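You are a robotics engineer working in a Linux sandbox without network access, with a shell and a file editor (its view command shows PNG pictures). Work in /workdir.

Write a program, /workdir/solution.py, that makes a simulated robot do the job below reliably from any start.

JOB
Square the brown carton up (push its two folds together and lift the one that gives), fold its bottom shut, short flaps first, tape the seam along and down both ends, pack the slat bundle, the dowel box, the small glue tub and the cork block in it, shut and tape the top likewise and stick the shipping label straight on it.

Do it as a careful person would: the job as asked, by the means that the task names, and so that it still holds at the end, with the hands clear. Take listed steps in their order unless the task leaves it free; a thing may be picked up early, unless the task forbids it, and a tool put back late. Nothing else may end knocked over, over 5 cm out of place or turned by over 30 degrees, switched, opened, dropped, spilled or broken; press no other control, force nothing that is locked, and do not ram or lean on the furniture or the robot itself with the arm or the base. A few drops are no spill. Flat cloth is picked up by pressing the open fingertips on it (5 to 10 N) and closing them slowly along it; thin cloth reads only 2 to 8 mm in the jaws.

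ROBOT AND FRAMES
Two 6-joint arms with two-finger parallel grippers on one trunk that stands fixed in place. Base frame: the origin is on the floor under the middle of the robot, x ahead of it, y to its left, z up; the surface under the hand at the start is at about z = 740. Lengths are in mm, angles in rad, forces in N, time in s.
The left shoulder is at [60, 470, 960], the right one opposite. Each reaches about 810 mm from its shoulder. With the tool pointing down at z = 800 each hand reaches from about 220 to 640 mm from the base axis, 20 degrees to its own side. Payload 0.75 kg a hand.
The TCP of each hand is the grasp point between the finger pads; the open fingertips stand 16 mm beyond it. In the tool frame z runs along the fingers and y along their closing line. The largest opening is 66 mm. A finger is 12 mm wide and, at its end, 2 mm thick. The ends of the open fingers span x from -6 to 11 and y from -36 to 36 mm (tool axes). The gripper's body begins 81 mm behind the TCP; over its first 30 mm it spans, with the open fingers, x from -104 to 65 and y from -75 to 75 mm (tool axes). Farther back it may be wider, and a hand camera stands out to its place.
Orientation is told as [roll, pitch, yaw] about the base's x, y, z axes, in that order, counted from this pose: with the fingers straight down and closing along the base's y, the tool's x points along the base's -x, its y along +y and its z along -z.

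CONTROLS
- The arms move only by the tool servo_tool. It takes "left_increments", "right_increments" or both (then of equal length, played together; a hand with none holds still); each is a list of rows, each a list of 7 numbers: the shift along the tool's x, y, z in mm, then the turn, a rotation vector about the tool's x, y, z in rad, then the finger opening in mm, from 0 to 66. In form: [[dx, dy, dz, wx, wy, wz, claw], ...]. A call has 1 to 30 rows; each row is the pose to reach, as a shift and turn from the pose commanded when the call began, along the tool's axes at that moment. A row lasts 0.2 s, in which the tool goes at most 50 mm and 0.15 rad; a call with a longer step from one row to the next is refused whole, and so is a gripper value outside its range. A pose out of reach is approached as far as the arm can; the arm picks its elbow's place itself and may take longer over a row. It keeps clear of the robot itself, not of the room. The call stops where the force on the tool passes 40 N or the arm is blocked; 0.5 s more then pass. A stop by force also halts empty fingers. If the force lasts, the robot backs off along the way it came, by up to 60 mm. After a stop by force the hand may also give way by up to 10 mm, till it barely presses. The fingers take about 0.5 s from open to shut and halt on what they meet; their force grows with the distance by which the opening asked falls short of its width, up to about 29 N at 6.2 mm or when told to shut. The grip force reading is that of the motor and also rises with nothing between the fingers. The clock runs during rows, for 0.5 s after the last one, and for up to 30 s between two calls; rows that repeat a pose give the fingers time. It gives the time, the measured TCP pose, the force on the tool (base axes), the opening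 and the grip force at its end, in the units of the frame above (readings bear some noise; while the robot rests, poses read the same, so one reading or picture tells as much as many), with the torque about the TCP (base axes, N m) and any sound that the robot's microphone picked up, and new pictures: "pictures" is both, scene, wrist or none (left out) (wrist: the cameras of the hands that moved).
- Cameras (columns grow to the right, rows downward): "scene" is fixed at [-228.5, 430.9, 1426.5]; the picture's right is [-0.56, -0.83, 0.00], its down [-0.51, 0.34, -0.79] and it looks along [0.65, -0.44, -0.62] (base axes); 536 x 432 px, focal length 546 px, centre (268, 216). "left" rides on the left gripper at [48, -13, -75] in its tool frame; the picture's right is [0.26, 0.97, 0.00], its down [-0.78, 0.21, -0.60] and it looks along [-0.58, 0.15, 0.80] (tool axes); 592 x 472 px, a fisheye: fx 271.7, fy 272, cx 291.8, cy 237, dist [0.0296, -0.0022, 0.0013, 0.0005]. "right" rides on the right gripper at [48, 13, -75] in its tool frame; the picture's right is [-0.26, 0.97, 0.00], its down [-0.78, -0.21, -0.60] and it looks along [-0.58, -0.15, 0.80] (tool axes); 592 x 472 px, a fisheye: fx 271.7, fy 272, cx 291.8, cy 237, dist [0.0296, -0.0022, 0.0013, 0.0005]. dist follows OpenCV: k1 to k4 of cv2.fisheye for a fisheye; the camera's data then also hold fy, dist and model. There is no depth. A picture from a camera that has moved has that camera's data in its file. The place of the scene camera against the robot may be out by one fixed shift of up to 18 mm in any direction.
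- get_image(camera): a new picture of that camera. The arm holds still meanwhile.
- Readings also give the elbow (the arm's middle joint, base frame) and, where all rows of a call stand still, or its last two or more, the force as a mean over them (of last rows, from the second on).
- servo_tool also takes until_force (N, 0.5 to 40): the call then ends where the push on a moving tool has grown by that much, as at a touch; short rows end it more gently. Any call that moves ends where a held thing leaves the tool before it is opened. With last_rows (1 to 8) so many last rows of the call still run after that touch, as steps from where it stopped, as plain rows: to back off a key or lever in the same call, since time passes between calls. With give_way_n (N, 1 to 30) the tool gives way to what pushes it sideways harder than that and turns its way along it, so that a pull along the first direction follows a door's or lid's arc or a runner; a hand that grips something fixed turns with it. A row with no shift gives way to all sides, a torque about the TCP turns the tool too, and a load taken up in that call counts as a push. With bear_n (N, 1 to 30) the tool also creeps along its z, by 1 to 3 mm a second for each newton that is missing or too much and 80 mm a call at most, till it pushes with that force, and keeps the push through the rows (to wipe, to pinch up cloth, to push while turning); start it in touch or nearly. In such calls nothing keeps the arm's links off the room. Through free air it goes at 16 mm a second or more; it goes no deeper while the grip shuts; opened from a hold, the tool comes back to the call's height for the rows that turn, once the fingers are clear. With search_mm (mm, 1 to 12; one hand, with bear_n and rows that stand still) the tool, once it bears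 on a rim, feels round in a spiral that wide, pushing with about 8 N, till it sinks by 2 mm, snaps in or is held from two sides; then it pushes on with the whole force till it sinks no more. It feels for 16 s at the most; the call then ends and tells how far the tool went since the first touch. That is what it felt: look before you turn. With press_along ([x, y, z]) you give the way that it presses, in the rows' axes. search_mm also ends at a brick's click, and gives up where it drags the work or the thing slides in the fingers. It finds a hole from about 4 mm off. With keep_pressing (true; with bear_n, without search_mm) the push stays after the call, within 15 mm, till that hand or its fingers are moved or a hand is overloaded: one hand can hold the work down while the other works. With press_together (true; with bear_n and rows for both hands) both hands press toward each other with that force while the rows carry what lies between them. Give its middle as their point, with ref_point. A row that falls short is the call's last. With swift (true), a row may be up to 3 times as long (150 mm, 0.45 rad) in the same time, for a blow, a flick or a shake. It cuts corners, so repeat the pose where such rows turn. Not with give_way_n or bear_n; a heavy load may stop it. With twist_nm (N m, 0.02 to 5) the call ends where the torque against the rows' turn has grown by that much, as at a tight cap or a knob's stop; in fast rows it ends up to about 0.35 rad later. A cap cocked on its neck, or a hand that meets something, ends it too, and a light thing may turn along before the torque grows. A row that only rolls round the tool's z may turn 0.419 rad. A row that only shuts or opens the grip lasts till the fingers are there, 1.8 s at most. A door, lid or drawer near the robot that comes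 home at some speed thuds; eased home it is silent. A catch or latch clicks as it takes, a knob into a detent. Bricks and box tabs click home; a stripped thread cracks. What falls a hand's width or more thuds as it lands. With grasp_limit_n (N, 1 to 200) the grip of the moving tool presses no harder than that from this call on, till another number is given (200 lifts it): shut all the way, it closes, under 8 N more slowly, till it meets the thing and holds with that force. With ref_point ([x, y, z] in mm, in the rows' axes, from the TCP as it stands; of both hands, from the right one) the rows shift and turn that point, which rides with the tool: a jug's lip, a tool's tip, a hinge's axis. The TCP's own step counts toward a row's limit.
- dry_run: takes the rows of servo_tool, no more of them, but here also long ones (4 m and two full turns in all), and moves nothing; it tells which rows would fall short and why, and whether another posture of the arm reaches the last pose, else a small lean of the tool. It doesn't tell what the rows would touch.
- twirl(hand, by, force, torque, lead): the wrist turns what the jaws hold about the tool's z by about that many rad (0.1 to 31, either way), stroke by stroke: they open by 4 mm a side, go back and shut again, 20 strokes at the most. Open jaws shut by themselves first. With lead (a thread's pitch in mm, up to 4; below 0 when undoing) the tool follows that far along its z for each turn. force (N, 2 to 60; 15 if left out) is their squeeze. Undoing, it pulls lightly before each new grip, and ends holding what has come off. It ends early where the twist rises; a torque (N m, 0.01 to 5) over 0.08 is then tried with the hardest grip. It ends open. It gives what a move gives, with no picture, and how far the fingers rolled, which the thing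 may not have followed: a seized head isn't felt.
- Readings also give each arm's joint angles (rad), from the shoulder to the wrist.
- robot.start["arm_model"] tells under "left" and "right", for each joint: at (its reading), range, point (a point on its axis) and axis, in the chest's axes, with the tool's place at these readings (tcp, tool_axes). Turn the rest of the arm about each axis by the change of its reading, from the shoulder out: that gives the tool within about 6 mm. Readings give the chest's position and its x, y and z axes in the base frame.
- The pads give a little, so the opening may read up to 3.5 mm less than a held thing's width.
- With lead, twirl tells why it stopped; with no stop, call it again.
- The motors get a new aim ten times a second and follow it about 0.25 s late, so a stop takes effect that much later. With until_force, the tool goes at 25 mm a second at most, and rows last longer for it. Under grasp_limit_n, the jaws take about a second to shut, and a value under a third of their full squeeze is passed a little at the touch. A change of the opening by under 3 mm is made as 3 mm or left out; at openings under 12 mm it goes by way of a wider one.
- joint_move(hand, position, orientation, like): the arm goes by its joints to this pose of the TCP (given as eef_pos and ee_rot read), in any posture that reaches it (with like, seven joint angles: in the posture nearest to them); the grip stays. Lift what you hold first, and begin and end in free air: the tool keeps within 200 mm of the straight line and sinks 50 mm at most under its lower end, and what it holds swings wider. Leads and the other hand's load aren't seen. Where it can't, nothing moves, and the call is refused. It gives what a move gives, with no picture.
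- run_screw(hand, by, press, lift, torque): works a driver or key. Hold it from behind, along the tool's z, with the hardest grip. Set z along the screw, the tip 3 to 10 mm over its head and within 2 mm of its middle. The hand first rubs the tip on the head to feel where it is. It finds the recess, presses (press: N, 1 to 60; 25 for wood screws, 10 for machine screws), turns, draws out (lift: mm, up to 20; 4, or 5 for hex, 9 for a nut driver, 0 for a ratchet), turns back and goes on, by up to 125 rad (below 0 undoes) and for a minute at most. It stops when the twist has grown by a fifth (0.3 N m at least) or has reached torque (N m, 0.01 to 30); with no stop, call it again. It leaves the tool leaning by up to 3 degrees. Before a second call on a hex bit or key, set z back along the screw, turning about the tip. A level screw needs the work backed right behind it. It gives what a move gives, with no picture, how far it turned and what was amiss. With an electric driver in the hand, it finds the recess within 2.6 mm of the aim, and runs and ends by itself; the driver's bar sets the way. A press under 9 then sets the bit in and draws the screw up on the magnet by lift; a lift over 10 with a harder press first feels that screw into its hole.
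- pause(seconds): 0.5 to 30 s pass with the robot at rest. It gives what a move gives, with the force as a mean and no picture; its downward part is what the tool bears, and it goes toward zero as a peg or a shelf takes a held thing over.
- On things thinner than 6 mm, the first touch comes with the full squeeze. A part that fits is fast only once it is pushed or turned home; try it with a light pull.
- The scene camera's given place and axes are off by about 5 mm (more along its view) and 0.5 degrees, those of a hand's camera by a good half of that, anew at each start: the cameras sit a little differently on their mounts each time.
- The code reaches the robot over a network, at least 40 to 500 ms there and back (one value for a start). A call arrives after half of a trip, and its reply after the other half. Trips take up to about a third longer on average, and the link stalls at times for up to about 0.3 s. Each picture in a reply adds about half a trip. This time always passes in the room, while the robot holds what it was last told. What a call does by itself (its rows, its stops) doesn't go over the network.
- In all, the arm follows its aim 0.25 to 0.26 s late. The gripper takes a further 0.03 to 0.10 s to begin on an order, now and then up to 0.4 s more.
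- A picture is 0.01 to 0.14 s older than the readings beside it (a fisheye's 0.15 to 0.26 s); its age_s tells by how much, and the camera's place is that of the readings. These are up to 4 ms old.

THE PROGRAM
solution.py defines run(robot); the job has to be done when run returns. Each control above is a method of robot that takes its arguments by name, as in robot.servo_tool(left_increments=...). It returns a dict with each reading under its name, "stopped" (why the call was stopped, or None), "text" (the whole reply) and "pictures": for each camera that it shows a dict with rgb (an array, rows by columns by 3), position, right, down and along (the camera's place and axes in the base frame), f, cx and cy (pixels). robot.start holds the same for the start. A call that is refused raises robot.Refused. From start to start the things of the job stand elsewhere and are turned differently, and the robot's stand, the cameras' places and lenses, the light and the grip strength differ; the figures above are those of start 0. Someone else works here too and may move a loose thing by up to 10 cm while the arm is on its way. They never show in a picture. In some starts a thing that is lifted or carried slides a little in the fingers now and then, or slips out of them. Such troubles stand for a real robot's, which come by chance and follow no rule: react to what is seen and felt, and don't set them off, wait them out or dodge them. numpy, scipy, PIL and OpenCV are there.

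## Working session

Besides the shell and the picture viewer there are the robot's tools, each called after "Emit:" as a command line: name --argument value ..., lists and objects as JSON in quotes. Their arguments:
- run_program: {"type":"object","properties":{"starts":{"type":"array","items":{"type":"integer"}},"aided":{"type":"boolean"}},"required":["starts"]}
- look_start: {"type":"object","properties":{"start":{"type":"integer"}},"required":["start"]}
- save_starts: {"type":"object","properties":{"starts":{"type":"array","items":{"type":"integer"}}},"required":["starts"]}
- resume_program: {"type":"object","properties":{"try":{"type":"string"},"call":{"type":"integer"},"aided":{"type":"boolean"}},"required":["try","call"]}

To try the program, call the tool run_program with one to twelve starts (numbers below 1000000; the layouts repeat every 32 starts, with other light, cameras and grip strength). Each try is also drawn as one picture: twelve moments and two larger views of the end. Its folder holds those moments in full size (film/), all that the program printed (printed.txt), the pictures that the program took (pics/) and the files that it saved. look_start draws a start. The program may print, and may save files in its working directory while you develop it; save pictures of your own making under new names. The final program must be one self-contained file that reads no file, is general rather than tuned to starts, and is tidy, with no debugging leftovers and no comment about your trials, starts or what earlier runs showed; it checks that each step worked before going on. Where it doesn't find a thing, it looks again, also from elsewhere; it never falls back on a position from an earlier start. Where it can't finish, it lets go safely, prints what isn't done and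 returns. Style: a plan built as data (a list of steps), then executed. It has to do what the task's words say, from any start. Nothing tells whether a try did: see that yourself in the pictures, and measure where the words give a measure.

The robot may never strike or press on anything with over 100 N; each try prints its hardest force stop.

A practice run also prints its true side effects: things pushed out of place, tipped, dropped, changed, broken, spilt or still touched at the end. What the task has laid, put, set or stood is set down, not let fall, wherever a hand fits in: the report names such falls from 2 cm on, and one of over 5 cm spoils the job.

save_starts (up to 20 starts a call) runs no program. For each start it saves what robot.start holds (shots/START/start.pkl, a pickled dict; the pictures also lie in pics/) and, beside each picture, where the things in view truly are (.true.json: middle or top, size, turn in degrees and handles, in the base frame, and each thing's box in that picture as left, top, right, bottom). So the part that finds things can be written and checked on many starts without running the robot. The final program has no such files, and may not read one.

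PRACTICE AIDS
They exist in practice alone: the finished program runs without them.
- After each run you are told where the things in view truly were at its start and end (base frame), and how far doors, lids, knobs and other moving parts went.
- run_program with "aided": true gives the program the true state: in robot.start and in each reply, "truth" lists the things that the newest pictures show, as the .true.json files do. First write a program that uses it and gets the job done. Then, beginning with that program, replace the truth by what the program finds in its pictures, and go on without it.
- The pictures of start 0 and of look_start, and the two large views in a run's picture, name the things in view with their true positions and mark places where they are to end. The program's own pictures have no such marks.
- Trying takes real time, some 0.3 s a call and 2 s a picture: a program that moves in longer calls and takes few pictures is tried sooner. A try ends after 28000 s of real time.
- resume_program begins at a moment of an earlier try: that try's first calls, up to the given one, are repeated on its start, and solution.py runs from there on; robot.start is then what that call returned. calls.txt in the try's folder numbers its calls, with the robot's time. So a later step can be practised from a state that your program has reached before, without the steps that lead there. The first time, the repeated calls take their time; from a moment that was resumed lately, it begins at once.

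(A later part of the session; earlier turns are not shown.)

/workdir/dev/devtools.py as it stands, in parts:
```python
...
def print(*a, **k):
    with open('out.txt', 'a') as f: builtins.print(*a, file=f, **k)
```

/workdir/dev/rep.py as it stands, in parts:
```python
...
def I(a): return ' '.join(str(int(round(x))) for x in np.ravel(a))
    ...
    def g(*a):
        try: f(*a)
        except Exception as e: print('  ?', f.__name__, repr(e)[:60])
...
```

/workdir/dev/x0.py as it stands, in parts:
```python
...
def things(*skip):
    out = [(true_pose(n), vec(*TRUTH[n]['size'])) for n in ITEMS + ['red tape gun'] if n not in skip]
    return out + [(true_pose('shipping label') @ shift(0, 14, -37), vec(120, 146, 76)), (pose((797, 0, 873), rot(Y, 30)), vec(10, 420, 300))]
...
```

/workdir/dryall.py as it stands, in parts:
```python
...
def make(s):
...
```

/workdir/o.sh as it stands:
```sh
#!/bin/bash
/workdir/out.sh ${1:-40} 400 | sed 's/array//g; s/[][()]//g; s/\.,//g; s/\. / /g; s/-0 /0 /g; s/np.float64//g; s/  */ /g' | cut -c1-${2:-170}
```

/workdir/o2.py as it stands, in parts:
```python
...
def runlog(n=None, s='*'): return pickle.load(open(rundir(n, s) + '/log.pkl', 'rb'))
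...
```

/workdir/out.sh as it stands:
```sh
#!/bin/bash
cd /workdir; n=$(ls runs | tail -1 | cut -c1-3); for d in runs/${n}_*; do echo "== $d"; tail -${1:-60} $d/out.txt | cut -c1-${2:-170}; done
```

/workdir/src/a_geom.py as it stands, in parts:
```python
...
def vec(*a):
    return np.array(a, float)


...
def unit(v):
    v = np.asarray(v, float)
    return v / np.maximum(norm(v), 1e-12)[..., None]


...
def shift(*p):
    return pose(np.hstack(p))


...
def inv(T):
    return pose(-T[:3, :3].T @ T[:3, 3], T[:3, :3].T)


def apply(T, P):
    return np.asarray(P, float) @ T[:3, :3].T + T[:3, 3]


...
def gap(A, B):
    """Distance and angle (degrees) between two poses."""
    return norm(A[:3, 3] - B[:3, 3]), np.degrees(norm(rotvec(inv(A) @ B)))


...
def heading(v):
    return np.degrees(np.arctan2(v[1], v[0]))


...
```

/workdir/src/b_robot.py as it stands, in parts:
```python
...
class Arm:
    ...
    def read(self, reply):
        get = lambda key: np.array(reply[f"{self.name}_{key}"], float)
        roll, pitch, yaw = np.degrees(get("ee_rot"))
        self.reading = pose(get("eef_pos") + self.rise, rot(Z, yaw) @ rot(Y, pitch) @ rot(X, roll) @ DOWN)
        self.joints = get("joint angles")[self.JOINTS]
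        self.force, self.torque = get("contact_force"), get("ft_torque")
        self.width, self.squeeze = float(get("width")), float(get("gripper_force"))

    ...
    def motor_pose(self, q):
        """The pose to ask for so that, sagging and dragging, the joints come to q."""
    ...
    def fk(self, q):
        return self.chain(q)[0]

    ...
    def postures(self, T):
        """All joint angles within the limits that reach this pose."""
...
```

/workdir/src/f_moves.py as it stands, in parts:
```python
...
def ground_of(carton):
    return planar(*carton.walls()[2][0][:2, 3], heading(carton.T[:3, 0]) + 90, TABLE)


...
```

Emit:
run_program --starts '[15,0,5,9]' --aided true

```text
start 15: the program ran to its end; ended at 160 s after 110 calls; force stops 0; side effects: none; picture: runs/083_start15/film.png
truly, at the start (base frame, mm): brown carton middle [433.0, 75.0, 742.0], turned -90.0 degrees; slat bundle middle [451.0, 364.0, 755.0], turned -178.0 degrees; brown carton inside top [393.0, 75.0, 818.0], turned -90.0 degrees; dowel box middle [431.0, 476.0, 757.0], turned 71.0 degrees; small glue tub middle [609.0, 54.0, 757.0], turned 3.0 degrees; cork block middle [610.0, 206.0, 754.0], turned 98.0 degrees; shipping label middle [493.0, -445.0, 815.0], turned -90.0 degrees; brown carton back bottom flap middle [349.0, -75.0, 751.0], turned to 0.0 degrees (shut 90.0, open 0.0); brown carton back wall middle [433.0, -75.0, 751.0], turned to 178.0 degrees (shut 90.0, open 0.0); brown carton left wall middle [433.0, 110.0, 748.0], turned to 2.0 degrees (shut 90.0, open 0.0); brown carton left top flap middle [513.0, 110.0, 748.0], turned to 0.0 degrees (shut 90.0, open 0.0); brown carton left bottom flap middle [353.0, 110.0, 748.0], turned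 to 0.0 degrees (shut 90.0, open 0.0); brown carton front bottom flap middle [349.0, 75.0, 742.0], turned to 0.0 degrees (shut 90.0, open 0.0); brown carton back top flap middle [517.0, -75.0, 751.0], turned to 0.0 degrees (shut 90.0, open 0.0); brown carton front top flap middle [517.0, 75.0, 742.0], turned to 0.0 degrees (shut 90.0, open 0.0); red tape gun middle [462.0, -291.0, 769.0], turned 10.0 degrees
truly, at the end (base frame, mm): brown carton middle [433.0, 75.0, 742.0], turned -90.0 degrees; slat bundle middle [451.0, 364.0, 755.0], turned -178.0 degrees; brown carton inside top [393.0, 75.0, 818.0], turned -90.0 degrees; dowel box middle [431.0, 476.0, 757.0], turned 71.0 degrees; small glue tub middle [609.0, 54.0, 757.0], turned 3.0 degrees; cork block middle [610.0, 206.0, 754.0], turned 98.0 degrees; shipping label middle [493.0, -445.0, 815.0], turned -90.0 degrees; red tape gun middle [469.0, -290.0, 769.0], turned 10.0 degrees; label feeder middle [519.0, -445.0, 777.0], turned -90.0 degrees; brown carton right wall middle [433.0, -110.0, 744.0], turned to 2.0 degrees (shut 90.0, open 0.0); brown carton right top flap middle [513.0, -110.0, 744.0], turned to -0.0 degrees (shut 90.0, open 0.0); brown carton back wall middle [433.0, -75.0, 751.0], turned to 178.0 degrees (shut 90.0, open 0.0); brown carton back bottom flap middle [349.0, -75.0, 751.0], turned to 0.0 degrees (shut 90.0, open 0.0); brown carton back top flap middle [517.0, -75.0, 751.0], turned to 0.0 degrees (shut 90.0, open 0.0); brown carton front bottom flap middle [349.0, 75.0, 742.0], turned to 0.0 degrees (shut 90.0, open 0.0); brown carton front top flap middle [517.0, 75.0, 742.0], turned to 0.0 degrees (shut 90.0, open 0.0)
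truly, parts that move: brown carton back bottom flap turns from 90 (shut) to 0 (open) degrees: 0 at the start, 0 to 0 on the way, 0 at the end; brown carton back wall turns from 90 (shut) to 0 (open) degrees: 178 at the start, 178 to 178 on the way, 178 at the end; brown carton left wall turns from 90 (shut) to 0 (open) degrees: 2 at the start, 2 to 2 on the way, 2 at the end; brown carton left top flap turns from 90 (shut) to 0 (open) degrees: 0 at the start, 0 to 0 on the way, 0 at the end; brown carton left bottom flap turns from 90 (shut) to 0 (open) degrees: 0 at the start, 0 to 0 on the way, 0 at the end; brown carton front bottom flap turns from 90 (shut) to 0 (open) degrees: 0 at the start, 0 to 0 on the way, 0 at the end; brown carton back top flap turns from 90 (shut) to 0 (open) degrees: 0 at the start, 0 to 0 on the way, 0 at the end; brown carton front top flap turns from 90 (shut) to 0 (open) degrees: 0 at the start, 0 to 0 on the way, 0 at the end

start 0: the program ran to its end; ended at 198 s after 108 calls; force stops 0; side effects: none; picture: runs/083_start0/film.png
truly, at the start (base frame, mm): brown carton middle [425.0, 41.0, 742.0], turned -72.0 degrees; slat bundle middle [485.0, 258.0, 755.0], turned 96.0 degrees; brown carton inside top [388.0, 29.0, 818.0], turned -72.0 degrees; dowel box middle [342.0, 241.0, 757.0], turned 29.0 degrees; small glue tub middle [594.0, 128.0, 757.0], turned -51.0 degrees; cork block middle [408.0, 394.0, 754.0], turned -35.0 degrees; shipping label middle [438.0, -535.0, 815.0], turned -85.0 degrees; brown carton back bottom flap middle [393.0, -127.0, 751.0], turned to 0.0 degrees (shut 90.0, open 0.0); brown carton back wall middle [472.0, -101.0, 751.0], turned to 178.0 degrees (shut 90.0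, open 0.0); brown carton front bottom flap middle [346.0, 15.0, 742.0], turned to 0.0 degrees (shut 90.0, open 0.0); brown carton left top flap middle [490.0, 100.0, 748.0], turned to 0.0 degrees (shut 90.0, open 0.0); brown carton left wall middle [414.0, 75.0, 748.0], turned to 2.0 degrees (shut 90.0, open 0.0); brown carton left bottom flap middle [339.0, 50.0, 748.0], turned to 0.0 degrees (shut 90.0, open 0.0); brown carton front top flap middle [505.0, 68.0, 742.0], turned to 0.0 degrees (shut 90.0, open 0.0); brown carton back top flap middle [552.0, -75.0, 751.0], turned to 0.0 degrees (shut 90.0, open 0.0); red tape gun middle [489.0, -379.0, 769.0], turned 2.0 degrees
truly, at the end (base frame, mm): brown carton middle [428.0, 44.0, 742.0], turned -72.0 degrees; slat bundle middle [485.0, 260.0, 755.0], turned 96.0 degrees; brown carton inside top [390.0, 31.0, 818.0], turned -72.0 degrees; dowel box middle [342.0, 241.0, 757.0], turned 29.0 degrees; small glue tub middle [594.0, 128.0, 757.0], turned -51.0 degrees; cork block middle [408.0, 394.0, 754.0], turned -35.0 degrees; shipping label middle [438.0, -535.0, 815.0], turned -85.0 degrees; brown carton left wall middle [417.0, 77.0, 748.0], turned to 2.0 degrees (shut 90.0, open 0.0); brown carton back wall middle [475.0, -98.0, 751.0], turned to 178.0 degrees (shut 90.0, open 0.0); brown carton left bottom flap middle [341.0, 52.0, 748.0], turned to 0.1 degrees (shut 90.0, open 0.0); brown carton left top flap middle [493.0, 102.0, 748.0], turned to 0.0 degrees (shut 90.0, open 0.0); brown carton back bottom flap middle [396.0, -125.0, 751.0], turned to 0.1 degrees (shut 90.0, open 0.0); brown carton back top flap middle [555.0, -72.0, 751.0], turned to 0.0 degrees (shut 90.0, open 0.0); brown carton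 front bottom flap middle [348.0, 17.0, 742.0], turned to 0.3 degrees (shut 90.0, open 0.0); brown carton front top flap middle [508.0, 70.0, 742.0], turned to 0.0 degrees (shut 90.0, open 0.0); red tape gun middle [489.0, -379.0, 769.0], turned 2.0 degrees
truly, parts that move: brown carton back bottom flap turns from 90 (shut) to 0 (open) degrees: 0 at the start, 0 to 0.1 on the way, 0.1 at the end; brown carton back wall turns from 90 (shut) to 0 (open) degrees: 178 at the start, 177.9 to 178 on the way, 178 at the end; brown carton front bottom flap turns from 90 (shut) to 0 (open) degrees: 0 at the start, 0 to 0.3 on the way, 0.3 at the end; brown carton left top flap turns from 90 (shut) to 0 (open) degrees: 0 at the start, 0 to 0 on the way, 0 at the end; brown carton left wall turns from 90 (shut) to 0 (open) degrees: 2 at the start, 2 to 2.1 on the way, 2 at the end; brown carton left bottom flap turns from 90 (shut) to 0 (open) degrees: 0 at the start, 0 to 0.1 on the way, 0.1 at the end; brown carton front top flap turns from 90 (shut) to 0 (open) degrees: 0 at the start, 0 to 0 on the way, 0 at the end; brown carton back top flap turns from 90 (shut) to 0 (open) degrees: 0 at the start, 0 to 0 on the way, 0 at the end

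start 5: the program ran to its end; ended at 216 s after 131 calls; force stops 0; side effects: none; picture: runs/083_start5/film.png
truly, at the start (base frame, mm): brown carton middle [445.0, 234.0, 742.0], turned -76.0 degrees; slat bundle middle [466.0, 394.0, 755.0], turned 177.0 degrees; brown carton inside top [407.0, 224.0, 818.0], turned -76.0 degrees; dowel box middle [420.0, 503.0, 757.0], turned -86.0 degrees; small glue tub middle [696.0, 239.0, 757.0], turned 92.0 degrees; cork block middle [682.0, 426.0, 754.0], turned 79.0 degrees; shipping label middle [610.0, -351.0, 815.0], turned -93.0 degrees; brown carton back bottom flap middle [399.0, 68.0, 751.0], turned to 0.0 degrees (shut 90.0, open 0.0); brown carton back wall middle [481.0, 88.0, 751.0], turned to 178.0 degrees (shut 90.0, open 0.0); brown carton left bottom flap middle [359.0, 249.0, 748.0], turned to 0.0 degrees (shut 90.0, open 0.0); brown carton left wall middle [437.0, 268.0, 748.0], turned to 2.0 degrees (shut 90.0, open 0.0); brown carton front bottom flap middle [364.0, 214.0, 742.0], turned to 0.0 degrees (shut 90.0, open 0.0); brown carton back top flap middle [562.0, 108.0, 751.0], turned to 0.0 degrees (shut 90.0, open 0.0); brown carton left top flap middle [514.0, 287.0, 748.0], turned to 0.0 degrees (shut 90.0, open 0.0); red tape gun middle [609.0, -200.0, 769.0], turned 4.0 degrees
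truly, at the end (base frame, mm): brown carton middle [445.0, 233.0, 742.0], turned -76.0 degrees; slat bundle middle [466.0, 394.0, 755.0], turned 177.0 degrees; brown carton inside top [407.0, 224.0, 818.0], turned -76.0 degrees; dowel box middle [420.0, 503.0, 757.0], turned -86.0 degrees; small glue tub middle [696.0, 239.0, 757.0], turned 92.0 degrees; cork block middle [682.0, 426.0, 754.0], turned 79.0 degrees; shipping label middle [610.0, -351.0, 815.0], turned -93.0 degrees; brown carton left top flap middle [515.0, 286.0, 748.0], turned to 0.0 degrees (shut 90.0, open 0.0); brown carton left wall middle [437.0, 267.0, 748.0], turned to 2.0 degrees (shut 90.0, open 0.0); brown carton front top flap middle [527.0, 253.0, 742.0], turned to 0.0 degrees (shut 90.0, open 0.0); brown carton left bottom flap middle [359.0, 249.0, 748.0], turned to 0.0 degrees (shut 90.0, open 0.0); brown carton front bottom flap middle [364.0, 213.0, 742.0], turned to 0.0 degrees (shut 90.0, open 0.0); brown carton back top flap middle [562.0, 107.0, 751.0], turned to 0.0 degrees (shut 90.0, open 0.0); brown carton back wall middle [480.0, 87.0, 751.0], turned to 178.0 degrees (shut 90.0, open 0.0); brown carton back bottom flap middle [399.0, 68.0, 751.0], turned to 0.0 degrees (shut 90.0, open 0.0)
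truly, parts that move: brown carton back bottom flap turns from 90 (shut) to 0 (open) degrees: 0 at the start, 0 to 0 on the way, 0 at the end; brown carton back wall turns from 90 (shut) to 0 (open) degrees: 178 at the start, 178 to 178 on the way, 178 at the end; brown carton left bottom flap turns from 90 (shut) to 0 (open) degrees: 0 at the start, 0 to 0 on the way, 0 at the end; brown carton left wall turns from 90 (shut) to 0 (open) degrees: 2 at the start, 2 to 2 on the way, 2 at the end; brown carton front bottom flap turns from 90 (shut) to 0 (open) degrees: 0 at the start, 0 to 0 on the way, 0 at the end; brown carton back top flap turns from 90 (shut) to 0 (open) degrees: 0 at the start, 0 to 0 on the way, 0 at the end; brown carton left top flap turns from 90 (shut) to 0 (open) degrees: 0 at the start, 0 to 0 on the way, 0 at the end; brown carton front top flap turns from 90 (shut) to 0 (open) degrees: 0 at the start, 0 to 0 on the way, 0 at the end

start 9: the program ran to its end; ended at 819 s after 398 calls; force stops 0; side effects: none; picture: runs/083_start9/film.png
truly, at the start (base frame, mm): slat bundle middle [433.0, 175.0, 755.0], turned -1.0 degrees; brown carton inside top [476.0, -36.0, 818.0], turned -92.0 degrees; dowel box middle [434.0, 341.0, 757.0], turned 102.0 degrees; small glue tub middle [639.0, 296.0, 757.0], turned 82.0 degrees; cork block middle [571.0, 196.0, 754.0], turned 129.0 degrees; shipping label middle [534.0, -564.0, 815.0], turned -117.0 degrees; brown carton back bottom flap middle [426.0, -184.0, 751.0], turned to 0.0 degrees (shut 90.0, open 0.0); brown carton front bottom flap middle [432.0, -34.0, 742.0], turned to 0.0 degrees (shut 90.0, open 0.0); brown carton left bottom flap middle [437.0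, 1.0, 748.0], turned to 0.0 degrees (shut 90.0, open 0.0); brown carton back wall middle [510.0, -187.0, 751.0], turned to 178.0 degrees (shut 90.0, open 0.0); brown carton left wall middle [517.0, -2.0, 748.0], turned to 2.0 degrees (shut 90.0, open 0.0); brown carton back top flap middle [594.0, -190.0, 751.0], turned to 0.0 degrees (shut 90.0, open 0.0); brown carton front top flap middle [600.0, -40.0, 742.0], turned to 0.0 degrees (shut 90.0, open 0.0); brown carton left top flap middle [597.0, -5.0, 748.0], turned to 0.0 degrees (shut 90.0, open 0.0); red tape gun middle [509.0, -398.0, 769.0], turned -3.0 degrees
truly, at the end (base frame, mm): brown carton middle [270.0, -64.0, 861.0], turned -31.0 degrees; slat bundle middle [411.0, 241.0, 755.0], turned 179.0 degrees; brown carton inside top [309.0, 2.0, 901.0], turned -31.0 degrees; dowel box middle [434.0, 341.0, 757.0], turned 102.0 degrees; small glue tub middle [639.0, 296.0, 757.0], turned 82.0 degrees; cork block middle [569.0, 217.0, 754.0], turned 132.0 degrees; shipping label middle [534.0, -564.0, 815.0], turned -117.0 degrees; brown carton right bottom flap middle [376.0, -36.0, 903.0], turned to 89.7 degrees (shut 90.0, open 0.0); brown carton front bottom flap middle [290.0, -31.0, 907.0], turned to 89.9 degrees (shut 90.0, open 0.0); brown carton right wall middle [408.0, -56.0, 861.0], turned to 87.8 degrees (shut 90.0, open 0.0); brown carton back bottom flap middle [334.0, 32.0, 907.0], turned to 89.9 degrees (shut 90.0, open 0.0); brown carton left bottom flap middle [248.0, 37.0, 903.0], turned to 89.7 degrees (shut 90.0, open 0.0); brown carton back wall middle [353.0, 65.0, 861.0], turned to 92.2 degrees (shut 90.0, open 0.0); brown carton right top flap middle [408.0, -56.0, 782.0],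 turned to 0.0 degrees (shut 90.0, open 0.0); brown carton front top flap middle [271.0, -64.0, 778.0], turned to 0.9 degrees (shut 90.0, open 0.0); brown carton back top flap middle [353.0, 65.0, 778.0], turned to -0.2 degrees (shut 90.0, open 0.0)
truly, parts that move: brown carton back bottom flap turns from 90 (shut) to 0 (open) degrees: 0 at the start, -5.3 to 90.3 on the way, 89.9 at the end; brown carton front bottom flap turns from 90 (shut) to 0 (open) degrees: 0 at the start, -1.5 to 90.3 on the way, 89.9 at the end; brown carton left bottom flap turns from 90 (shut) to 0 (open) degrees: 0 at the start, 0 to 92.7 on the way, 89.7 at the end; brown carton back wall turns from 90 (shut) to 0 (open) degrees: 178 at the start, 45 to 178 on the way, 92.2 at the end; brown carton left wall turns from 90 (shut) to 0 (open) degrees: 2 at the start, 2 to 135 on the way, 87.8 at the end; brown carton back top flap turns from 90 (shut) to 0 (open) degrees: 0 at the start, -1.7 to 1.9 on the way, -0.2 at the end; brown carton front top flap turns from 90 (shut) to 0 (open) degrees: 0 at the start, 0 to 8.2 on the way, 0.9 at the end; brown carton left top flap turns from 90 (shut) to 0 (open) degrees: 0 at the start, 0 to 0 on the way, 0 at the end
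```

```bash
cd /workdir && ./o.sh 200 170
```

```text
== runs/083_start0
cal -0.17 -0.28 0.01 0.1 -0.13 0.07 1.21 -0.19 1.48 0.39 0.2 0.14 0.12 -0.17 -0.08 -0.1 -0.26 0.43 2.63 2.14 -2.53 0.25 0.22 0.13 -4.59 9.38 2.23 0.16 0.03 -0.15 1522 118
 F leaflet 0.45 F carton 0.59 F gun 0.71 F feeder 0.43 F slat 0.65 F dowel 0.67 F tub 0.84 F cork 0.62
 rise -0.8
 found gun 0.8 feeder 1.1 slat 0.5 dowel 0.5 tub 0.4 cork 0.7
CK 0.0 survey call 44 t=68
 slide 130
 pick 11.3 l0 r0
 C#50 149 0.46 451 -29 747 y-72 c3 1 0 1 1 e0.9
 touch 0.6 1.4
 contact 9 10.6
 ! 58 stopped in row 11 right hand: the arm was blocked; the commanded pose is now the measured one 'stopped in row 11 right hand: the arm was blocked; the commanded pose
Trying to square the carton up: stopped in row 11 right hand: the arm was blocked; the commanded pose is now the measured one.
 pick 20.0 l0
 pick 20.0 r0
 C#80 373 0.60 453 -33 748 y-72 c2 1 1 1 1 e1.5
 L#83 feeder 19 0.46 440 -536 815 y-85 e -1 -2 0 y0
 L#83 cork 27 0.63 411 396 753 y-35 e 2 1 -1 y0
 L#83 dowel 31 0.52 343 242 757 y-151 e 0 0 0 y-0
 L#83 tub 57 0.79 595 129 757 y-170 e 0 0 0 y0
 L#83 slat 88 0.65 486 262 756 y-84 e 0 0 1 y-0
 L#83 gun 116 0.77 493 -378 768 y3 e 1 0 -1 y1
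CK 2.-1 start_afresh call 83 t=141
 slide 130
 pick 11.6 l0 r0
 C#90 160 0.48 454 -33 747 y-72 c2 1 1 2 1 e1.0
 touch 0.6 1.6
 contact 9 9.4
 ! 99 stopped in row 10 right hand: the arm was blocked; the commanded pose is now the measured one 'stopped in row 10 right hand: the arm was blocked; the commanded pose
Trying to square the carton up: stopped in row 10 right hand: the arm was blocked; the commanded pose is now the measured one.
NOT DONE square the carton up
== runs/083_start15
cal 1.45 0.2 -0.68 -1.76 -1.16 -2.87 0.04 1.71 4.54 0.11 0.14 0.15 0.48 0.13 -0.18 -3.22 1.11 3.64 1.45 2.83 -2.32 -0.1 0.14 0.14 -4.35 3.36 5.37 -0.34 0.68 0.47 1318 785
 F leaflet 0.48 F carton 0.62 F gun 0.67 F feeder 0.45 F slat 0.6 F dowel 0.66 F tub 0.83 F cork 0.7
 rise -2.1
 found gun 1.1 feeder 0.7 slat 0.4 dowel 0.6 tub 1.0 cork 0.4
CK 0.0 survey call 44 t=64
 spot gun 10.0 530 -290 -15
 L#46 gun 55 0.73 461 -296 768 y10 e 1 0 -1 y1
 pick 6.8 r0
 L#52 gun 71 0.79 461 -296 768 y10 e 1 0 -1 y1
 grip gun 21.6 32.1 -2.6 -1 -1.6
 pick 10.0 r0
Trying to make room for the carton: the right arm finds no free way.
Trying to make room for the carton: the right arm finds no free way.
 pick 7.4 r0
 G#93 gun 23 0.44 d 1 0 -7 r 0.6 3.3 -0.2 w21.6 true -3 2 -14
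 down 6.5 1 5.7
NOT DONE make room for the carton
== runs/083_start5
cal -0.43 0.51 -0.12 0.09 1.42 1.46 1.38 -0.1 -3.59 -0.22 -0.16 -0.18 0.56 0.35 0.27 -0.76 -0.97 -3.43 0.56 0.47 4.72 -0.28 0.04 0 5.47 -4.35 14.18 0.22 -0.09 0.22 1375 8
 F leaflet 0.46 F carton 0.61 F gun 0.77 F feeder 0.44 F slat 0.58 F dowel 0.72 F tub 0.77 F cork 0.68
 rise 5.1
 found gun 1.0 feeder 0.6 slat 0.6 dowel 0.4 tub 0.8 cork 0.8
CK 0.0 survey call 44 t=80
 L#46 slat 85 0.68 460 397 756 y177 e 0 0 1 y-0
 style 50 0
 spot slat 8.0 585 465 90
 L#48 slat 84 0.68 461 397 756 y177 e 0 0 1 y-0
 pick 8.6 l1
 L#53 slat 58 0.62 460 397 756 y177 e 0 0 1 y-0
 grip slat 45.3 22.8 1 -1.9 0.2
 pick 10.0 l0
Trying to make room for the carton: the left arm finds no free way.
 pick 20.0 r0
 C#81 206 0.50 458 163 748 y-76 c2 0 0 -1 -1 e2.1
 L#84 dowel 14 0.39 414 507 756 y-87 e 1 2 -1 y-2
 L#84 gun 110 0.79 609 -196 768 y4 e 1 1 -1 y-0
 L#84 feeder 19 0.48 609 -348 815 y-92 e -1 0 0 y0
 L#84 tub 32 0.66 689 240 758 y169 e -2 -3 1 y0
 L#84 cork 41 0.51 678 431 752 y-102 e 2 1 -2 y-2
CK 1.-1 start_afresh call 84 t=149
 pick 10.0 l0
 G#89 slat 58 0.62 d 0 2 -1 r 0.7 2 1.5 w45.3 true -2 0 -1
 down 1.5 0.8 0.1
CK 1.0 put_back call 94 t=171
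 L#96 slat 62 0.65 461 398 756 y-2 e 0 0 1 y0
 style 50 0
 spot slat 8.0 585 465 90
 L#98 slat 59 0.64 461 398 756 y-2 e 0 0 1 y0
 pick 10.0 l0
 L#101 slat 59 0.64 461 397 757 y-2 e 0 0 2 y0
 grip slat 45.3 22.7 1.2 -0.3 0.4
 pick 10.0 l0
Trying to make room for the carton: the left arm finds no free way.
 pick 10.0 l0
 G#117 slat 57 0.62 d -1 1 -3 r 0.5 2.1 1.4 w45.3 true -2 0 -3
 down 0.1 -1.1 0.3
NOT DONE make room for the carton
== runs/083_start9
cal -1.87 -0.05 -0.18 4.4 1.74 -2.84 -0.93 -1.04 0.35 0.26 -0.14 -0.04 0.65 -0.07 -0.04 -0.94 0.32 -0.09 -1.47 1.73 -4.02 -0.01 -0.13 -0.13 3 7.45 4.44 -0.48 0.48 -0.03 6
 F leaflet 0.38 F carton 0.53 F gun 0.62 F feeder 0.38 F slat 0.66 F dowel 0.7 F tub 0.7 F cork 0.62
 rise -0.2
 found gun 2.2 feeder 1.7 slat 2.0 dowel 1.1 tub 0.3 cork 0.2
CK 0.0 survey call 44 t=65
 L#46 slat 111 0.71 430 175 755 y179 e 0 -1 0 y0
 style 35 0
 spot slat 8.0 410 240 0
 L#48 slat 112 0.72 430 175 755 y179 e 0 -1 0 y0
 pick 9.1 l0
 L#53 slat 67 0.63 431 174 754 y180 e 1 -2 -1 y0
 grip slat 45.1 27.0 0.5 -0.8 -0.3
 pick 10.0 l0
 G#61 slat 50 0.57 d -3 0 1 r -0.5 0.5 -0.5 w45.1 true -2 2 1
 down 0 1.5 0.3
 L#69 slat 66 0.64 407 239 756 y0 e -1 -3 1 y0
 spot gun 10.0 580 -390 -15
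 L#71 gun 135 0.79 510 -395 768 y-2 e 1 2 -1 y0
 pick 6.3 r2
 L#76 gun 112 0.75 509 -395 769 y-2 e -1 2 0 y1
 grip gun 21.8 27.1 1.1 1.2 0.5
 pick 10.0 r0
 G#87 gun 98 0.76 d 0 2 -3 r 0 4.4 1 w21.8 true 0 0 -3
 down 3.8 -1.3 4 
 L#93 gun 130 0.79 582 -392 770 y-14 e -1 1 1 y0
CK 1.1 make_room call 96 t=162
 slide 130
 pick 10.3 l2 r0
 C#103 96 0.42 511 -111 747 y-92 c2 0 1 0 1 e1.1
 touch 0.9 1.4
 contact 9 9.6
 C#114 102 0.45 510 -100 761 y-92 c2 0 1 -1 0 e0.7
 contact 10.5 10.5
 C#123 98 0.45 503 -153 749 y-81 c1 1 0 0 -1 e1.6
 contact 7.5 7.6
 C#132 162 0.49 532 -46 746 y-92 c3 -1 1 0 1 e0.6
 contact 12 12.1
 C#141 174 0.51 532 -46 746 y-92 c3 -1 1 0 1 e0.3
 contact 9.5 8.7
 C#150 167 0.50 532 -46 747 y-92 c3 -1 1 0 1 e0.4
 contact 11 11.6
 C#159 168 0.51 532 -46 747 y-92 c3 -1 1 0 1 e0.4
 contact 8 7.8
 C#168 173 0.52 531 -40 746 y-92 c3 -1 0 0 1 e0.4
Trying to square the carton up: the fold does not give.
 pick 20.0 l0
 pick 20.0 r0
 C#190 221 0.52 524 -26 748 y-92 c3 0 1 0 1 e1.5
 L#193 slat 86 0.66 407 242 755 y0 e -1 0 0 y0
 L#193 gun 124 0.71 584 -391 769 y-15
 L#193 cork 35 0.57 566 207 751 y-51 e 0 0 -3 y1
 L#193 dowel 65 0.74 429 340 757 y-80 e -1 -2 0 y-2
 L#193 feeder 25 0.48 534 -560 815 y-116 e -1 3 0 y0
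 L#193 tub 37 0.74 633 297 756 y-176 e -2 -1 -1 y-0
CK 2.-1 start_afresh call 193 t=368
 slide 130
 pick 2.5 l6 r0
 C#200 123 0.45 525 -26 747 y-92 c2 0 1 0 2 e0.9
 touch 2.9 1.0
 contact 9 9.5
 C#214 87 0.44 523 -14 761 y-92 c12 0 0 -1 -1 e0.7
 R 95 -11 3 -11; -4 1 3; 527 -65 820 y-97 c90 0 0 0 1
 C#224 147 0.53 519 -92 818 y-92 c84 0 1 -1 0 e0.8
CK 2.0 square_up call 224 t=476
 pick 18.8 l17
 C#233 247 0.56 518 -93 820 y-92 c84 1 2 1 2 e2.5
 C#239 294 0.60 392 -59 896 y-32 c82 1 2 1 1 e3.0
 C#246 363 0.61 394 -64 864 y-33 c82 -1 2 1 1 e2.8
CK 2.1 stand_up call 246 t=521
 pick 5.6 l0 r3
 C#256 399 0.66 394 -65 864 y-34 c82 -1 2 1 1 e3.1
 C#262 280 0.64 397 -62 863 y-35 c87 -1 92 0 56 e2.5
CK 3.2 fold_short_flaps call 262 t=564
 pick 16.5 l0
 C#269 302 0.66 396 -62 863 y-35 c87 -1 93 -1 56 e1.7
 C#275 145 0.61 394 -62 862 y-33 c87 31 83 0 94 TRUE 394 -62 862 y-33 c88 31 88 -1 86 0 0 1 0 a1
 pick 19.5 r1
 C#285 145 0.65 393 -62 863 y-32 c87 32 83 0 94 TRUE 394 -61 862 y-33 c88 31 88 -1 87 0 0 1 0 a1
 ! 286 stopped in row 2 left hand: the held thing left the tool; the commanded pose is now the measured one 'stopped in row 2 left hand: the held thing left the tool; the
 C#293 126 0.64 393 -62 862 y-32 c87 33 90 89 90 e1.2
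CK 3.4 fold_front_flap call 294 t=615
 pick 13.5 l0
 C#299 247 0.60 390 -65 863 y-31 c88 12 90 90 89 e2.6
 C#305 125 0.55 390 -63 863 y-30 c86 93 91 94 91 e1.0
CK 3.5 fold_back_flap call 305 t=631
 L#307 gun 78 0.81 584 -390 768 y-15
 pick 7.2 r0
 L#314 gun 118 0.78 582 -392 770 y-14 e -1 1 1 y0
 grip gun 21.8 27.2 0.1 -0.6 0.2
CK 3.6 take_gun call 318 t=655
 pick 20.0 r0
 C#323 136 0.65 388 -63 865 y-30 c87 92 90 89 90 e2.7
 G#325 gun 60 0.75 d 1 2 -5 r 1.2 2.5 1 w21.8 true 0 2 -2
 s 126, -10, -2, -11 -18 6 -1 22.6 
 s 126, 42, -2, -11 -20 8 -3 22.6 rip, rip
 s 132, 70, 0 0 -1 0 21.8 
 s 107, 68, 8 1 1 -2 21.8 
 G#331 gun 78 0.79 d 3 3 -5 r 1.6 3 1.2 w21.8 true 2 3 -3
 s 107, 59, 8, 0, -14 6 -4 -7 21.8 rip
 s 35, 59, 10, 0, -14 38 -7 -22 25.2 rip
 ! 334 None 'heard: snap'
 pick 20.0 l0
 C#343 -36 0.30 602 74 864 y-13 c82 92 90 90 90 TRUE 315 -3 861 y-31 c87 90 90 90 90 -1 0 1 0 a18
Trying to shut and tape the bottom: the right hand cannot reach 472 70 1109 0.88 0.91 0.13 0.13 1.32 -0.48.
 pick 20.0 l0
 C#359 166 0.60 309 1 864 y-30 c87 90 86 9 80 TRUE 310 1 861 y-30 c88 90 90 90 90 0 0 1 0 a1
 L#362 tub 34 0.70 633 296 756 y-175 e -2 -2 -1 y-0
 L#362 slat 27 0.49 548 235 754 y-48 e 140 -7 -1 y-47
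 L#362 cork 36 0.64 564 218 754 y-47 e -2 0 0 y1
 L#362 feeder 3 0.33 534 -560 816 y-116 e -1 2 1 y1
 L#362 dowel 34 0.77 429 339 757 y-80 e -1 -3 0 y-3
CK 3.-1 start_afresh call 362 t=729
 pick 10.0 r0
 G#366 gun 88 0.72 d 7 2 -7 r -0.2 11 1.1 w21.8 true 8 0 -7
 down 1.4 -1 2 
CK 3.0 put_back call 371 t=764
 pick 19.9 r2
 C#378 117 0.53 309 1 862 y-30 c87 91 86 9 79 TRUE 310 1 861 y-30 c88 90 90 90 90 0 0 1 0 a1
 C#384 97 0.51 309 0 863 y-29 c87 91 85 9 79 TRUE 310 1 861 y-30 c88 90 90 90 90 0 0 1 0 a2
 C#391 82 0.47 309 2 861 y-31 c89 91 85 9 80 TRUE 310 1 861 y-30 c88 90 90 90 90 0 0 1 0 a1
Trying to shut and tape the bottom: the carton is not at the work place.
NOT DONE shut and tape the bottom
```

```bash
cd /workdir; ls runs/083_start15 | head -20; sed -n 54,75p runs/083_start15/calls.txt | cut -c1-200; sed -n 55,70p runs/083_start5/calls.txt | cut -c1-200
```

```text
calls.txt
ck_64.0_372.pkl
film
film.png
log.pkl
out.txt
pics
printed.txt
solution.py
54 90.7 s servo_tool
55 91.6 s servo_tool
56 92.6 s servo_tool
57 94.2 s servo_tool
58 95.3 s servo_tool
59 96.3 s servo_tool
60 97.3 s servo_tool
61 98.4 s servo_tool
62 100.7 s servo_tool
63 103.7 s servo_tool
64 104.5 s servo_tool
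65 105.5 s servo_tool
66 106.4 s servo_tool
67 107.5 s servo_tool
68 108.4 s servo_tool
69 109.5 s servo_tool
70 111.3 s servo_tool
71 113.5 s servo_tool
72 116.8 s servo_tool
73 118.2 s servo_tool
74 119.0 s servo_tool
75 119.9 s servo_tool
55 107.7 s servo_tool
56 109.0 s servo_tool
57 110.3 s servo_tool
58 111.5 s servo_tool
59 113.5 s servo_tool
60 116.5 s servo_tool
61 119.2 s servo_tool
62 120.5 s servo_tool
63 122.0 s servo_tool
64 123.4 s servo_tool
65 125.1 s servo_tool
66 126.5 s servo_tool
67 128.5 s servo_tool
68 130.0 s servo_tool
69 132.1 s servo_tool
70 134.5 s servo_tool
```

```bash
cd /workdir && cat > /tmp/t.py <<'E'
from o2 import *
for s,(a,b) in ((15,(58,68)),(5,(56,64))):
  for k,c,d in runlog(83,s):
    if k=='play' and a<=c<=b:
        for n,x in d.items(): print(s,c,n,len(x['rows']),x['q0'],x['rows'][-1],x['aim'][:3,3].round(),x['width'])
E
./py /tmp/t.py; grep -c joint_move runs/083_start15/calls.txt;  grep joint_move runs/083_start15/calls.txt
```

```text
15 58 right 2 [ 0.51  0.44  2.46  0.45 -0.56  2.99] [ 0.51  0.44  2.46  0.45 -0.56  2.99] [ 421. -321.  771.] 43.9
15 59 right 2 [ 0.51  0.44  2.46  0.45 -0.56  2.99] [ 0.51  0.44  2.46  0.45 -0.56  2.99] [ 421. -321.  771.] 43.9
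15 60 right 2 [ 0.51  0.44  2.46  0.45 -0.56  2.99] [ 0.51  0.44  2.46  0.45 -0.56  2.99] [ 421. -321.  771.] 43.9
15 61 right 2 [ 0.51  0.44  2.46  0.45 -0.56  2.99] [ 0.51  0.44  2.46  0.45 -0.56  2.99] [ 421. -321.  771.] 43.9
15 62 right 7 [ 0.51  0.44  2.46  0.45 -0.56  2.99] [ 0.51  0.44  2.46  0.45 -0.56  2.99] [ 421. -321.  771.] 21.6
15 63 right 12 [ 0.51  0.44  2.46  0.45 -0.56  2.99] [ 0.51  0.02  2.44  1.24 -0.25  2.15] [ 421. -321.  881.] 21.6
15 64 right 1 [ 0.51  0.02  2.44  1.24 -0.25  2.15] [ 0.51  0.02  2.44  1.24 -0.25  2.15] [ 421. -321.  881.] 21.6
15 65 right 1 [ 0.51  0.02  2.44  1.24 -0.25  2.15] [ 0.51  0.02  2.44  1.24 -0.25  2.15] [ 421. -321.  881.] 21.6
15 66 right 1 [ 0.51  0.02  2.44  1.24 -0.25  2.15] [ 0.51  0.02  2.44  1.24 -0.25  2.15] [ 421. -321.  881.] 21.6
15 67 right 1 [ 0.51  0.02  2.44  1.24 -0.25  2.15] [ 0.51  0.02  2.44  1.24 -0.25  2.15] [ 421. -321.  881.] 21.6
15 68 left 1 [ 0.18 -0.26  1.99 -0.03  1.18  0.09] [ 0.18 -0.26  1.99 -0.03  1.18  0.09] [ 379.  419. 1021.] 66.0
15 68 right 1 [ 0.51  0.02  2.44  1.24 -0.25  2.15] [ 0.51  0.02  2.44  1.24 -0.25  2.15] [ 421. -321.  881.] 21.6
5 56 left 2 [ 0.27  0.42  2.49  0.28 -0.65 -0.08] [ 0.27  0.42  2.49  0.28 -0.65 -0.08] [448. 397. 794.] 66.0
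5 57 left 2 [ 0.27  0.42  2.49  0.28 -0.65 -0.08] [ 0.27  0.42  2.49  0.28 -0.65 -0.08] [448. 397. 794.] 66.0
5 58 left 2 [ 0.27  0.42  2.49  0.28 -0.65 -0.08] [ 0.27  0.42  2.49  0.28 -0.65 -0.08] [448. 397. 794.] 66.0
5 59 left 5 [ 0.27  0.42  2.49  0.28 -0.65 -0.08] [ 0.27  0.54  2.47  0.25 -0.74 -0.04] [448. 397. 766.] 66.0
5 60 left 7 [ 0.27  0.54  2.47  0.25 -0.74 -0.04] [ 0.27  0.54  2.47  0.25 -0.74 -0.04] [448. 397. 766.] 45.3
5 61 left 9 [ 0.27  0.54  2.47  0.25 -0.74 -0.04] [ 0.27  0.22  2.51  0.37 -0.47 -0.19] [448. 397. 841.] 45.3
5 62 left 2 [ 0.27  0.22  2.51  0.37 -0.47 -0.19] [ 0.23  0.24  2.39  0.24 -0.35  0.08] [476. 389. 849.] 45.3
5 63 left 1 [ 0.23  0.24  2.39  0.24 -0.35  0.08] [ 0.23  0.24  2.39  0.24 -0.35  0.08] [476. 389. 849.] 45.3
5 64 left 1 [ 0.23  0.24  2.39  0.24 -0.35  0.08] [ 0.23  0.24  2.39  0.24 -0.35  0.08] [476. 389. 849.] 45.3
4
1 1.4 s joint_move
2 3.2 s joint_move
49 86.0 s joint_move
89 146.1 s joint_move
```

```bash
cd /workdir && cat > /tmp/t.py <<'E'
from o2 import *
for s,(a,b) in ((0,(56,58)),(9,(108,135)),(9,(206,216))):
  for k,c,d in runlog(83,s):
    if k=='play' and a<=c<=b:
        print(s,c,*[f"{n[0]} {len(x['rows'])} {x['now'][:3,3].round()} e{(x['now']-x['aim'])[:3,3].round(1)} F{x['force'].round()}" for n,x in d.items()])
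        if 'right' in d and c in (57,109):
            q=d['right']['rows'][-1]; RA.push=22*unit(vec(-.31,.95,0) if s==0 else vec(.03,1,0)); print(gap(RA.motor_pose(q),RA.fk(q)))
    if k=='view' and a<=c<=b and d['name']=='right': print('   T',c,[(n[13:],t['now']) for n,t in d['truth'].items() if n.endswith('wall') and t['seen']>c-3], d['truth']['brown carton']['tilt'])
E
./py /tmp/t.py | sed 's/  */ /g'; grep -h -i "contact\|touch\|wall" runs/082_*/out.txt | cut -c1-100 | head -30
```

```text
0 56 r 6 [ 499. -170. 777.] e[ 2.4 -0.7 1.8] F[-9. -6. 2.]
0 57 r 3 [ 500. -170. 776.] e[ 2.9 -0.2 3.5] F[-5. -4. 2.]
(np.float64(78.16925785934116), np.float64(6.827250174900669))
9 108 r 6 [ 506. -261. 774.] e[ 0.2 -1.9 -0.5] F[-8. -4. 3.]
9 109 r 3 [ 506. -261. 775.] e[ 0.3 -1.6 0.1] F[-3. -2. -1.]
(np.float64(66.19342095671448), np.float64(5.879236817808104))
9 110 l 12 [516. 92. 757.] e[ 0.6 -1. 1.5] F[ 6. 15. -1.] r 12 [ 505. -256. 776.] e[-0.8 2.6 0.5] F[ -3. -22. -1.]
9 111 r 10 [ 505. -256. 802.] e[-1.4 3.4 0.6] F[ 1. -20. -2.]
 T 114 [('back wall', 177.9), ('left wall', 2.1)] 4
9 115 l 10 [516. 93. 758.] e[0.9 0.8 2.8] F[-6. 4. 0.] r 10 [ 503. -256. 775.] e[-2.7 2.7 -0.6] F[0. 0. 3.]
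9 116 l 5 [517. 93. 758.] e[1.4 0.7 3.2] F[-4. 2. -0.] r 5 [ 504. -279. 775.] e[-1.2 -1.4 -1.5] F[ 8. 3. -4.]
9 117 r 6 [ 506. -260. 775.] e[-0.3 -1.4 -0.7] F[-7. -3. 2.]
9 118 r 3 [ 506. -260. 776.] e[ 0. -1.1 -0.7] F[-3. -2. -2.]
9 119 l 12 [472. 38. 763.] e[-43.5 -55. 8.3] F[-0. 2. -3.] r 12 [ 482. -201. 781.] e[-24.1 58. 4.1] F[ 3. 2. -3.]
9 120 r 10 [ 483. -200. 810.] e[-23.5 59.4 7.3] F[ 4. 2. -4.]
 T 123 [('back wall', 178.0), ('left wall', 2.0)] 2
9 124 l 10 [522. 92. 765.] e[ 6.9 -0.1 10.2] F[ 4. -2. -0.] r 10 [ 502. -254. 777.] e[-3.9 4.5 0.2] F[0. 0. 3.]
9 125 l 5 [522. 93. 765.] e[ 6.7 0. 10. ] F[ 3. -3. 1.] r 5 [ 504. -279. 772.] e[-1. -0.9 -1.5] F[ 8. 4. -4.]
9 126 r 6 [ 506. -262. 773.] e[-0.5 -2.8 -0.6] F[-8. -3. 2.]
9 127 r 3 [ 506. -261. 773.] e[-0.4 -2.1 -0.5] F[-4. -1. -2.]
9 128 l 12 [476. 40. 766.] e[-39.2 -52.8 11.1] F[ 1. 1. -2.] r 12 [ 484. -206. 778.] e[-22.5 52.7 4.2] F[-2. -3. -4.]
9 129 r 10 [ 481. -200. 806.] e[-25.2 58.7 6.7] F[ 0. -1. -4.]
 T 132 [('back wall', 178.0), ('left wall', 2.0)] 0
9 133 l 10 [521. 91. 767.] e[ 5.9 -1.9 12.3] F[ 0. -0. 2.] r 10 [ 502. -255. 774.] e[-3.6 3.7 -0.1] F[-1. -1. 3.]
9 134 l 5 [521. 91. 767.] e[ 5.9 -1.7 12.1] F[-1. 0. 1.] r 5 [ 506. -279. 778.] e[ 0.4 -0.9 0.3] F[ 9. 3. -4.]
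9 135 r 6 [ 506. -260. 778.] e[ 0.2 -0.9 0.3] F[-8. -3. 2.]
9 206 l 8 [527. 179. 756.] e[0.3 2.3 2.9] F[-7. 5. 11.] r 8 [ 516. -195. 765.] e[-3.3 -1.4 1.8] F[-9. -4. 9.]
9 207 l 4 [528. 179. 756.] e[1.3 2.7 0. ] F[ 4. -3. -3.] r 4 [ 518. -195. 775.] e[-1.5 -1. 0.3] F[ 4. 2. -2.]
9 208 r 6 [ 521. -175. 777.] e[ 1.6 -0.5 2.6] F[-8. -6. 3.]
9 209 r 3 [ 521. -175. 775.] e[ 1.1 -0.1 3.1] F[-6. -5. 3.]
9 210 l 12 [526. 178. 757.] e[-0. 1.3 0.3] F[ 9. 16. 0.] r 12 [ 521. -171. 775.] e[1.5 3.5 3. ] F[ -2. -23. 5.]
9 211 r 10 [ 518. -168. 802.] e[-1.7 6.3 3.9] F[ -1. -19. -3.]
 T 214 [('back wall', 167.6), ('left wall', 12.4)] 0
9 215 l 28 [532. 61. 754.] e[10.7 11.8 2.8] F[-5. 13. 8.] r 28 [ 517. -159. 928.] e[-3.4 4.4 1.2] F[-2. -4. 5.]
9 216 l 5 [533. 60. 754.] e[11.1 10.6 2.8] F[-3. 7. 6.] r 5 [ 517. -160. 928.] e[-3.1 3.8 0.8] F[ 1. -1. 8.]
  touch 4.069477178249144 2.2963967567930688
  contact 9 11.553018360187366
  contact 10.5 9.734146359197894
  touch -0.29465170015407693 2.003601539173996
  contact 9 9.760767394235131
  touch 3.8076991474815713 6.260952745886197
  contact 9 9.354606931269359
  touch 6.486135522626682 -0.44080136911388834
  contact 9 9.610929678258458
  contact 10.5 10.497628555678602
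  contact 7.5 8.44847289828158
  contact 12 11.94600117989637
  contact 9.5 9.015896625738378
  contact 11 11.32726784158308
  contact 8 6.978369077460911
  touch 2.443176838873569 1.2203844816829807
  contact 9 8.999935047468398
```

```bash
cd /workdir && cat > /tmp/t.py <<'E'
import sys; sys.argv=['', '[]']
exec(open('/workdir/dryall.py').read())
for s in range(32):
    job=make(s); g=ground_of(job.carton); o=[]
    for dx in (0,-32):
      for arm,f,sg in ((job.robot.left,on_low_fold,-1),(job.robot.right,on_high_fold,1)):
        T=f(g@shift(dx,0,0),2,(0,0))[0]; qs=arm.postures(T)
        if not qs: o.append(0); continue
        arm.push=sg*20*g[:3,1]; o.append(round(20*68/gap(arm.motor_pose(qs[0]),T)[0]))
    print(s,I(g[:2,3]),round(heading(g[:3,0])),o,'|',*[k[0]+':'+I(apply(inv(g),T[:3,3])[:2]).replace(' ',',') for k,T in job.things.items() if k not in('leaflet','feeder')])
E
python3 /tmp/t.py
```

```text
0 425 41 18 [46, 20, 39, 20] | s:124,188 d:-17,216 t:188,31 c:93,341 g:-69,-419
1 426 124 32 [66, 0, 47, 14] | s:188,133 d:137,302 t:427,73 c:267,-43 g:-131,-318
2 406 92 -14 [28, 37, 28, 37] | s:-66,220 d:-164,381 t:106,374 c:101,175 g:182,-267
3 429 84 -26 [19, 38, 23, 38] | s:-162,188 d:-241,300 t:24,291 c:-182,411 g:166,-270
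4 415 90 -4 [32, 35, 31, 31] | s:60,178 d:30,296 t:149,366 c:276,283 g:131,-367
5 445 234 14 [46, 0, 44, 16] | s:59,150 d:41,267 t:245,-56 c:276,129 g:54,-461
6 432 159 -6 [28, 26, 32, 26] | s:-81,198 d:-144,375 t:32,397 c:64,210 g:124,-342
7 483 125 0 [26, 22, 27, 21] | s:-91,217 d:55,399 t:51,252 c:196,28 g:37,-350
8 500 38 -23 [16, 35, 17, 35] | s:-143,290 d:-293,367 t:-254,218 c:22,219 g:144,-313
9 516 -37 -2 [19, 24, 18, 24] | s:-90,209 d:-95,375 t:111,337 c:47,235 g:6,-361
10 330 74 -5 [46, 42, 42, 42] | s:20,236 d:-29,343 t:152,333 c:234,125 g:148,-332
11 483 25 0 [24, 25, 23, 24] | s:-127,187 d:74,210 t:130,344 c:195,166 g:37,-350
12 487 77 -2 [24, 25, 24, 23] | s:199,118 d:-101,194 t:97,298 c:-9,225 g:46,-400
13 416 151 -8 [29, 37, 33, 29] | s:-62,186 d:-75,328 t:35,334 c:103,212 g:101,-335
14 451 176 -3 [28, 22, 31, 23] | s:186,282 d:90,354 t:47,242 c:200,44 g:90,-397
15 433 75 0 [32, 29, 30, 27] | s:18,289 d:-2,401 t:176,-21 c:177,131 g:29,-366
16 353 137 -7 [43, 35, 43, 35] | s:211,76 d:-32,178 t:158,372 c:-2,315 g:133,-308
17 403 99 21 [56, 18, 46, 18] | s:52,222 d:162,327 t:304,295 c:237,7 g:-1,-360
18 468 197 -16 [24, 27, 27, 27] | s:-90,172 d:-178,283 t:-36,281 c:-19,388 g:167,-320
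19 320 -34 -7 [33, 83, 32, 65] | s:111,220 d:149,406 t:229,95 c:-7,340 g:220,-344
20 359 31 -15 [27, 48, 29, 47] | s:-143,225 d:144,420 t:96,198 c:181,229 g:160,-282
21 463 4 8 [32, 22, 28, 22] | s:-11,221 d:201,273 t:83,377 c:104,240 g:54,-388
22 442 113 -5 [26, 26, 29, 27] | s:-101,205 d:-123,373 t:3,187 c:68,357 g:51,-351
23 344 122 7 [54, 27, 52, 28] | s:127,305 d:217,69 t:38,168 c:284,249 g:128,-398
24 433 25 0 [30, 31, 28, 30] | s:188,113 d:38,328 t:-86,390 c:196,262 g:29,-366
25 406 24 7 [41, 29, 34, 28] | s:251,344 d:244,145 t:110,161 c:-37,423 g:62,-373
26 369 65 19 [69, 22, 46, 22] | s:193,143 d:77,322 t:244,289 c:183,-25 g:24,-393
27 410 186 6 [45, 22, 44, 20] | s:261,8 d:40,242 t:305,144 c:204,159 g:51,-363
28 443 93 -22 [20, 36, 23, 36] | s:-66,239 d:119,308 t:88,169 c:-255,300 g:201,-293
29 434 49 5 [35, 26, 31, 25] | s:183,171 d:33,200 t:214,275 c:111,330 g:54,-367
30 436 163 24 [53, 0, 47, 15] | s:165,194 d:248,310 t:240,-100 c:278,101 g:-39,-408
31 410 58 20 [52, 19, 42, 19] | s:192,186 d:70,266 t:247,309 c:345,163 g:-38,-344
```

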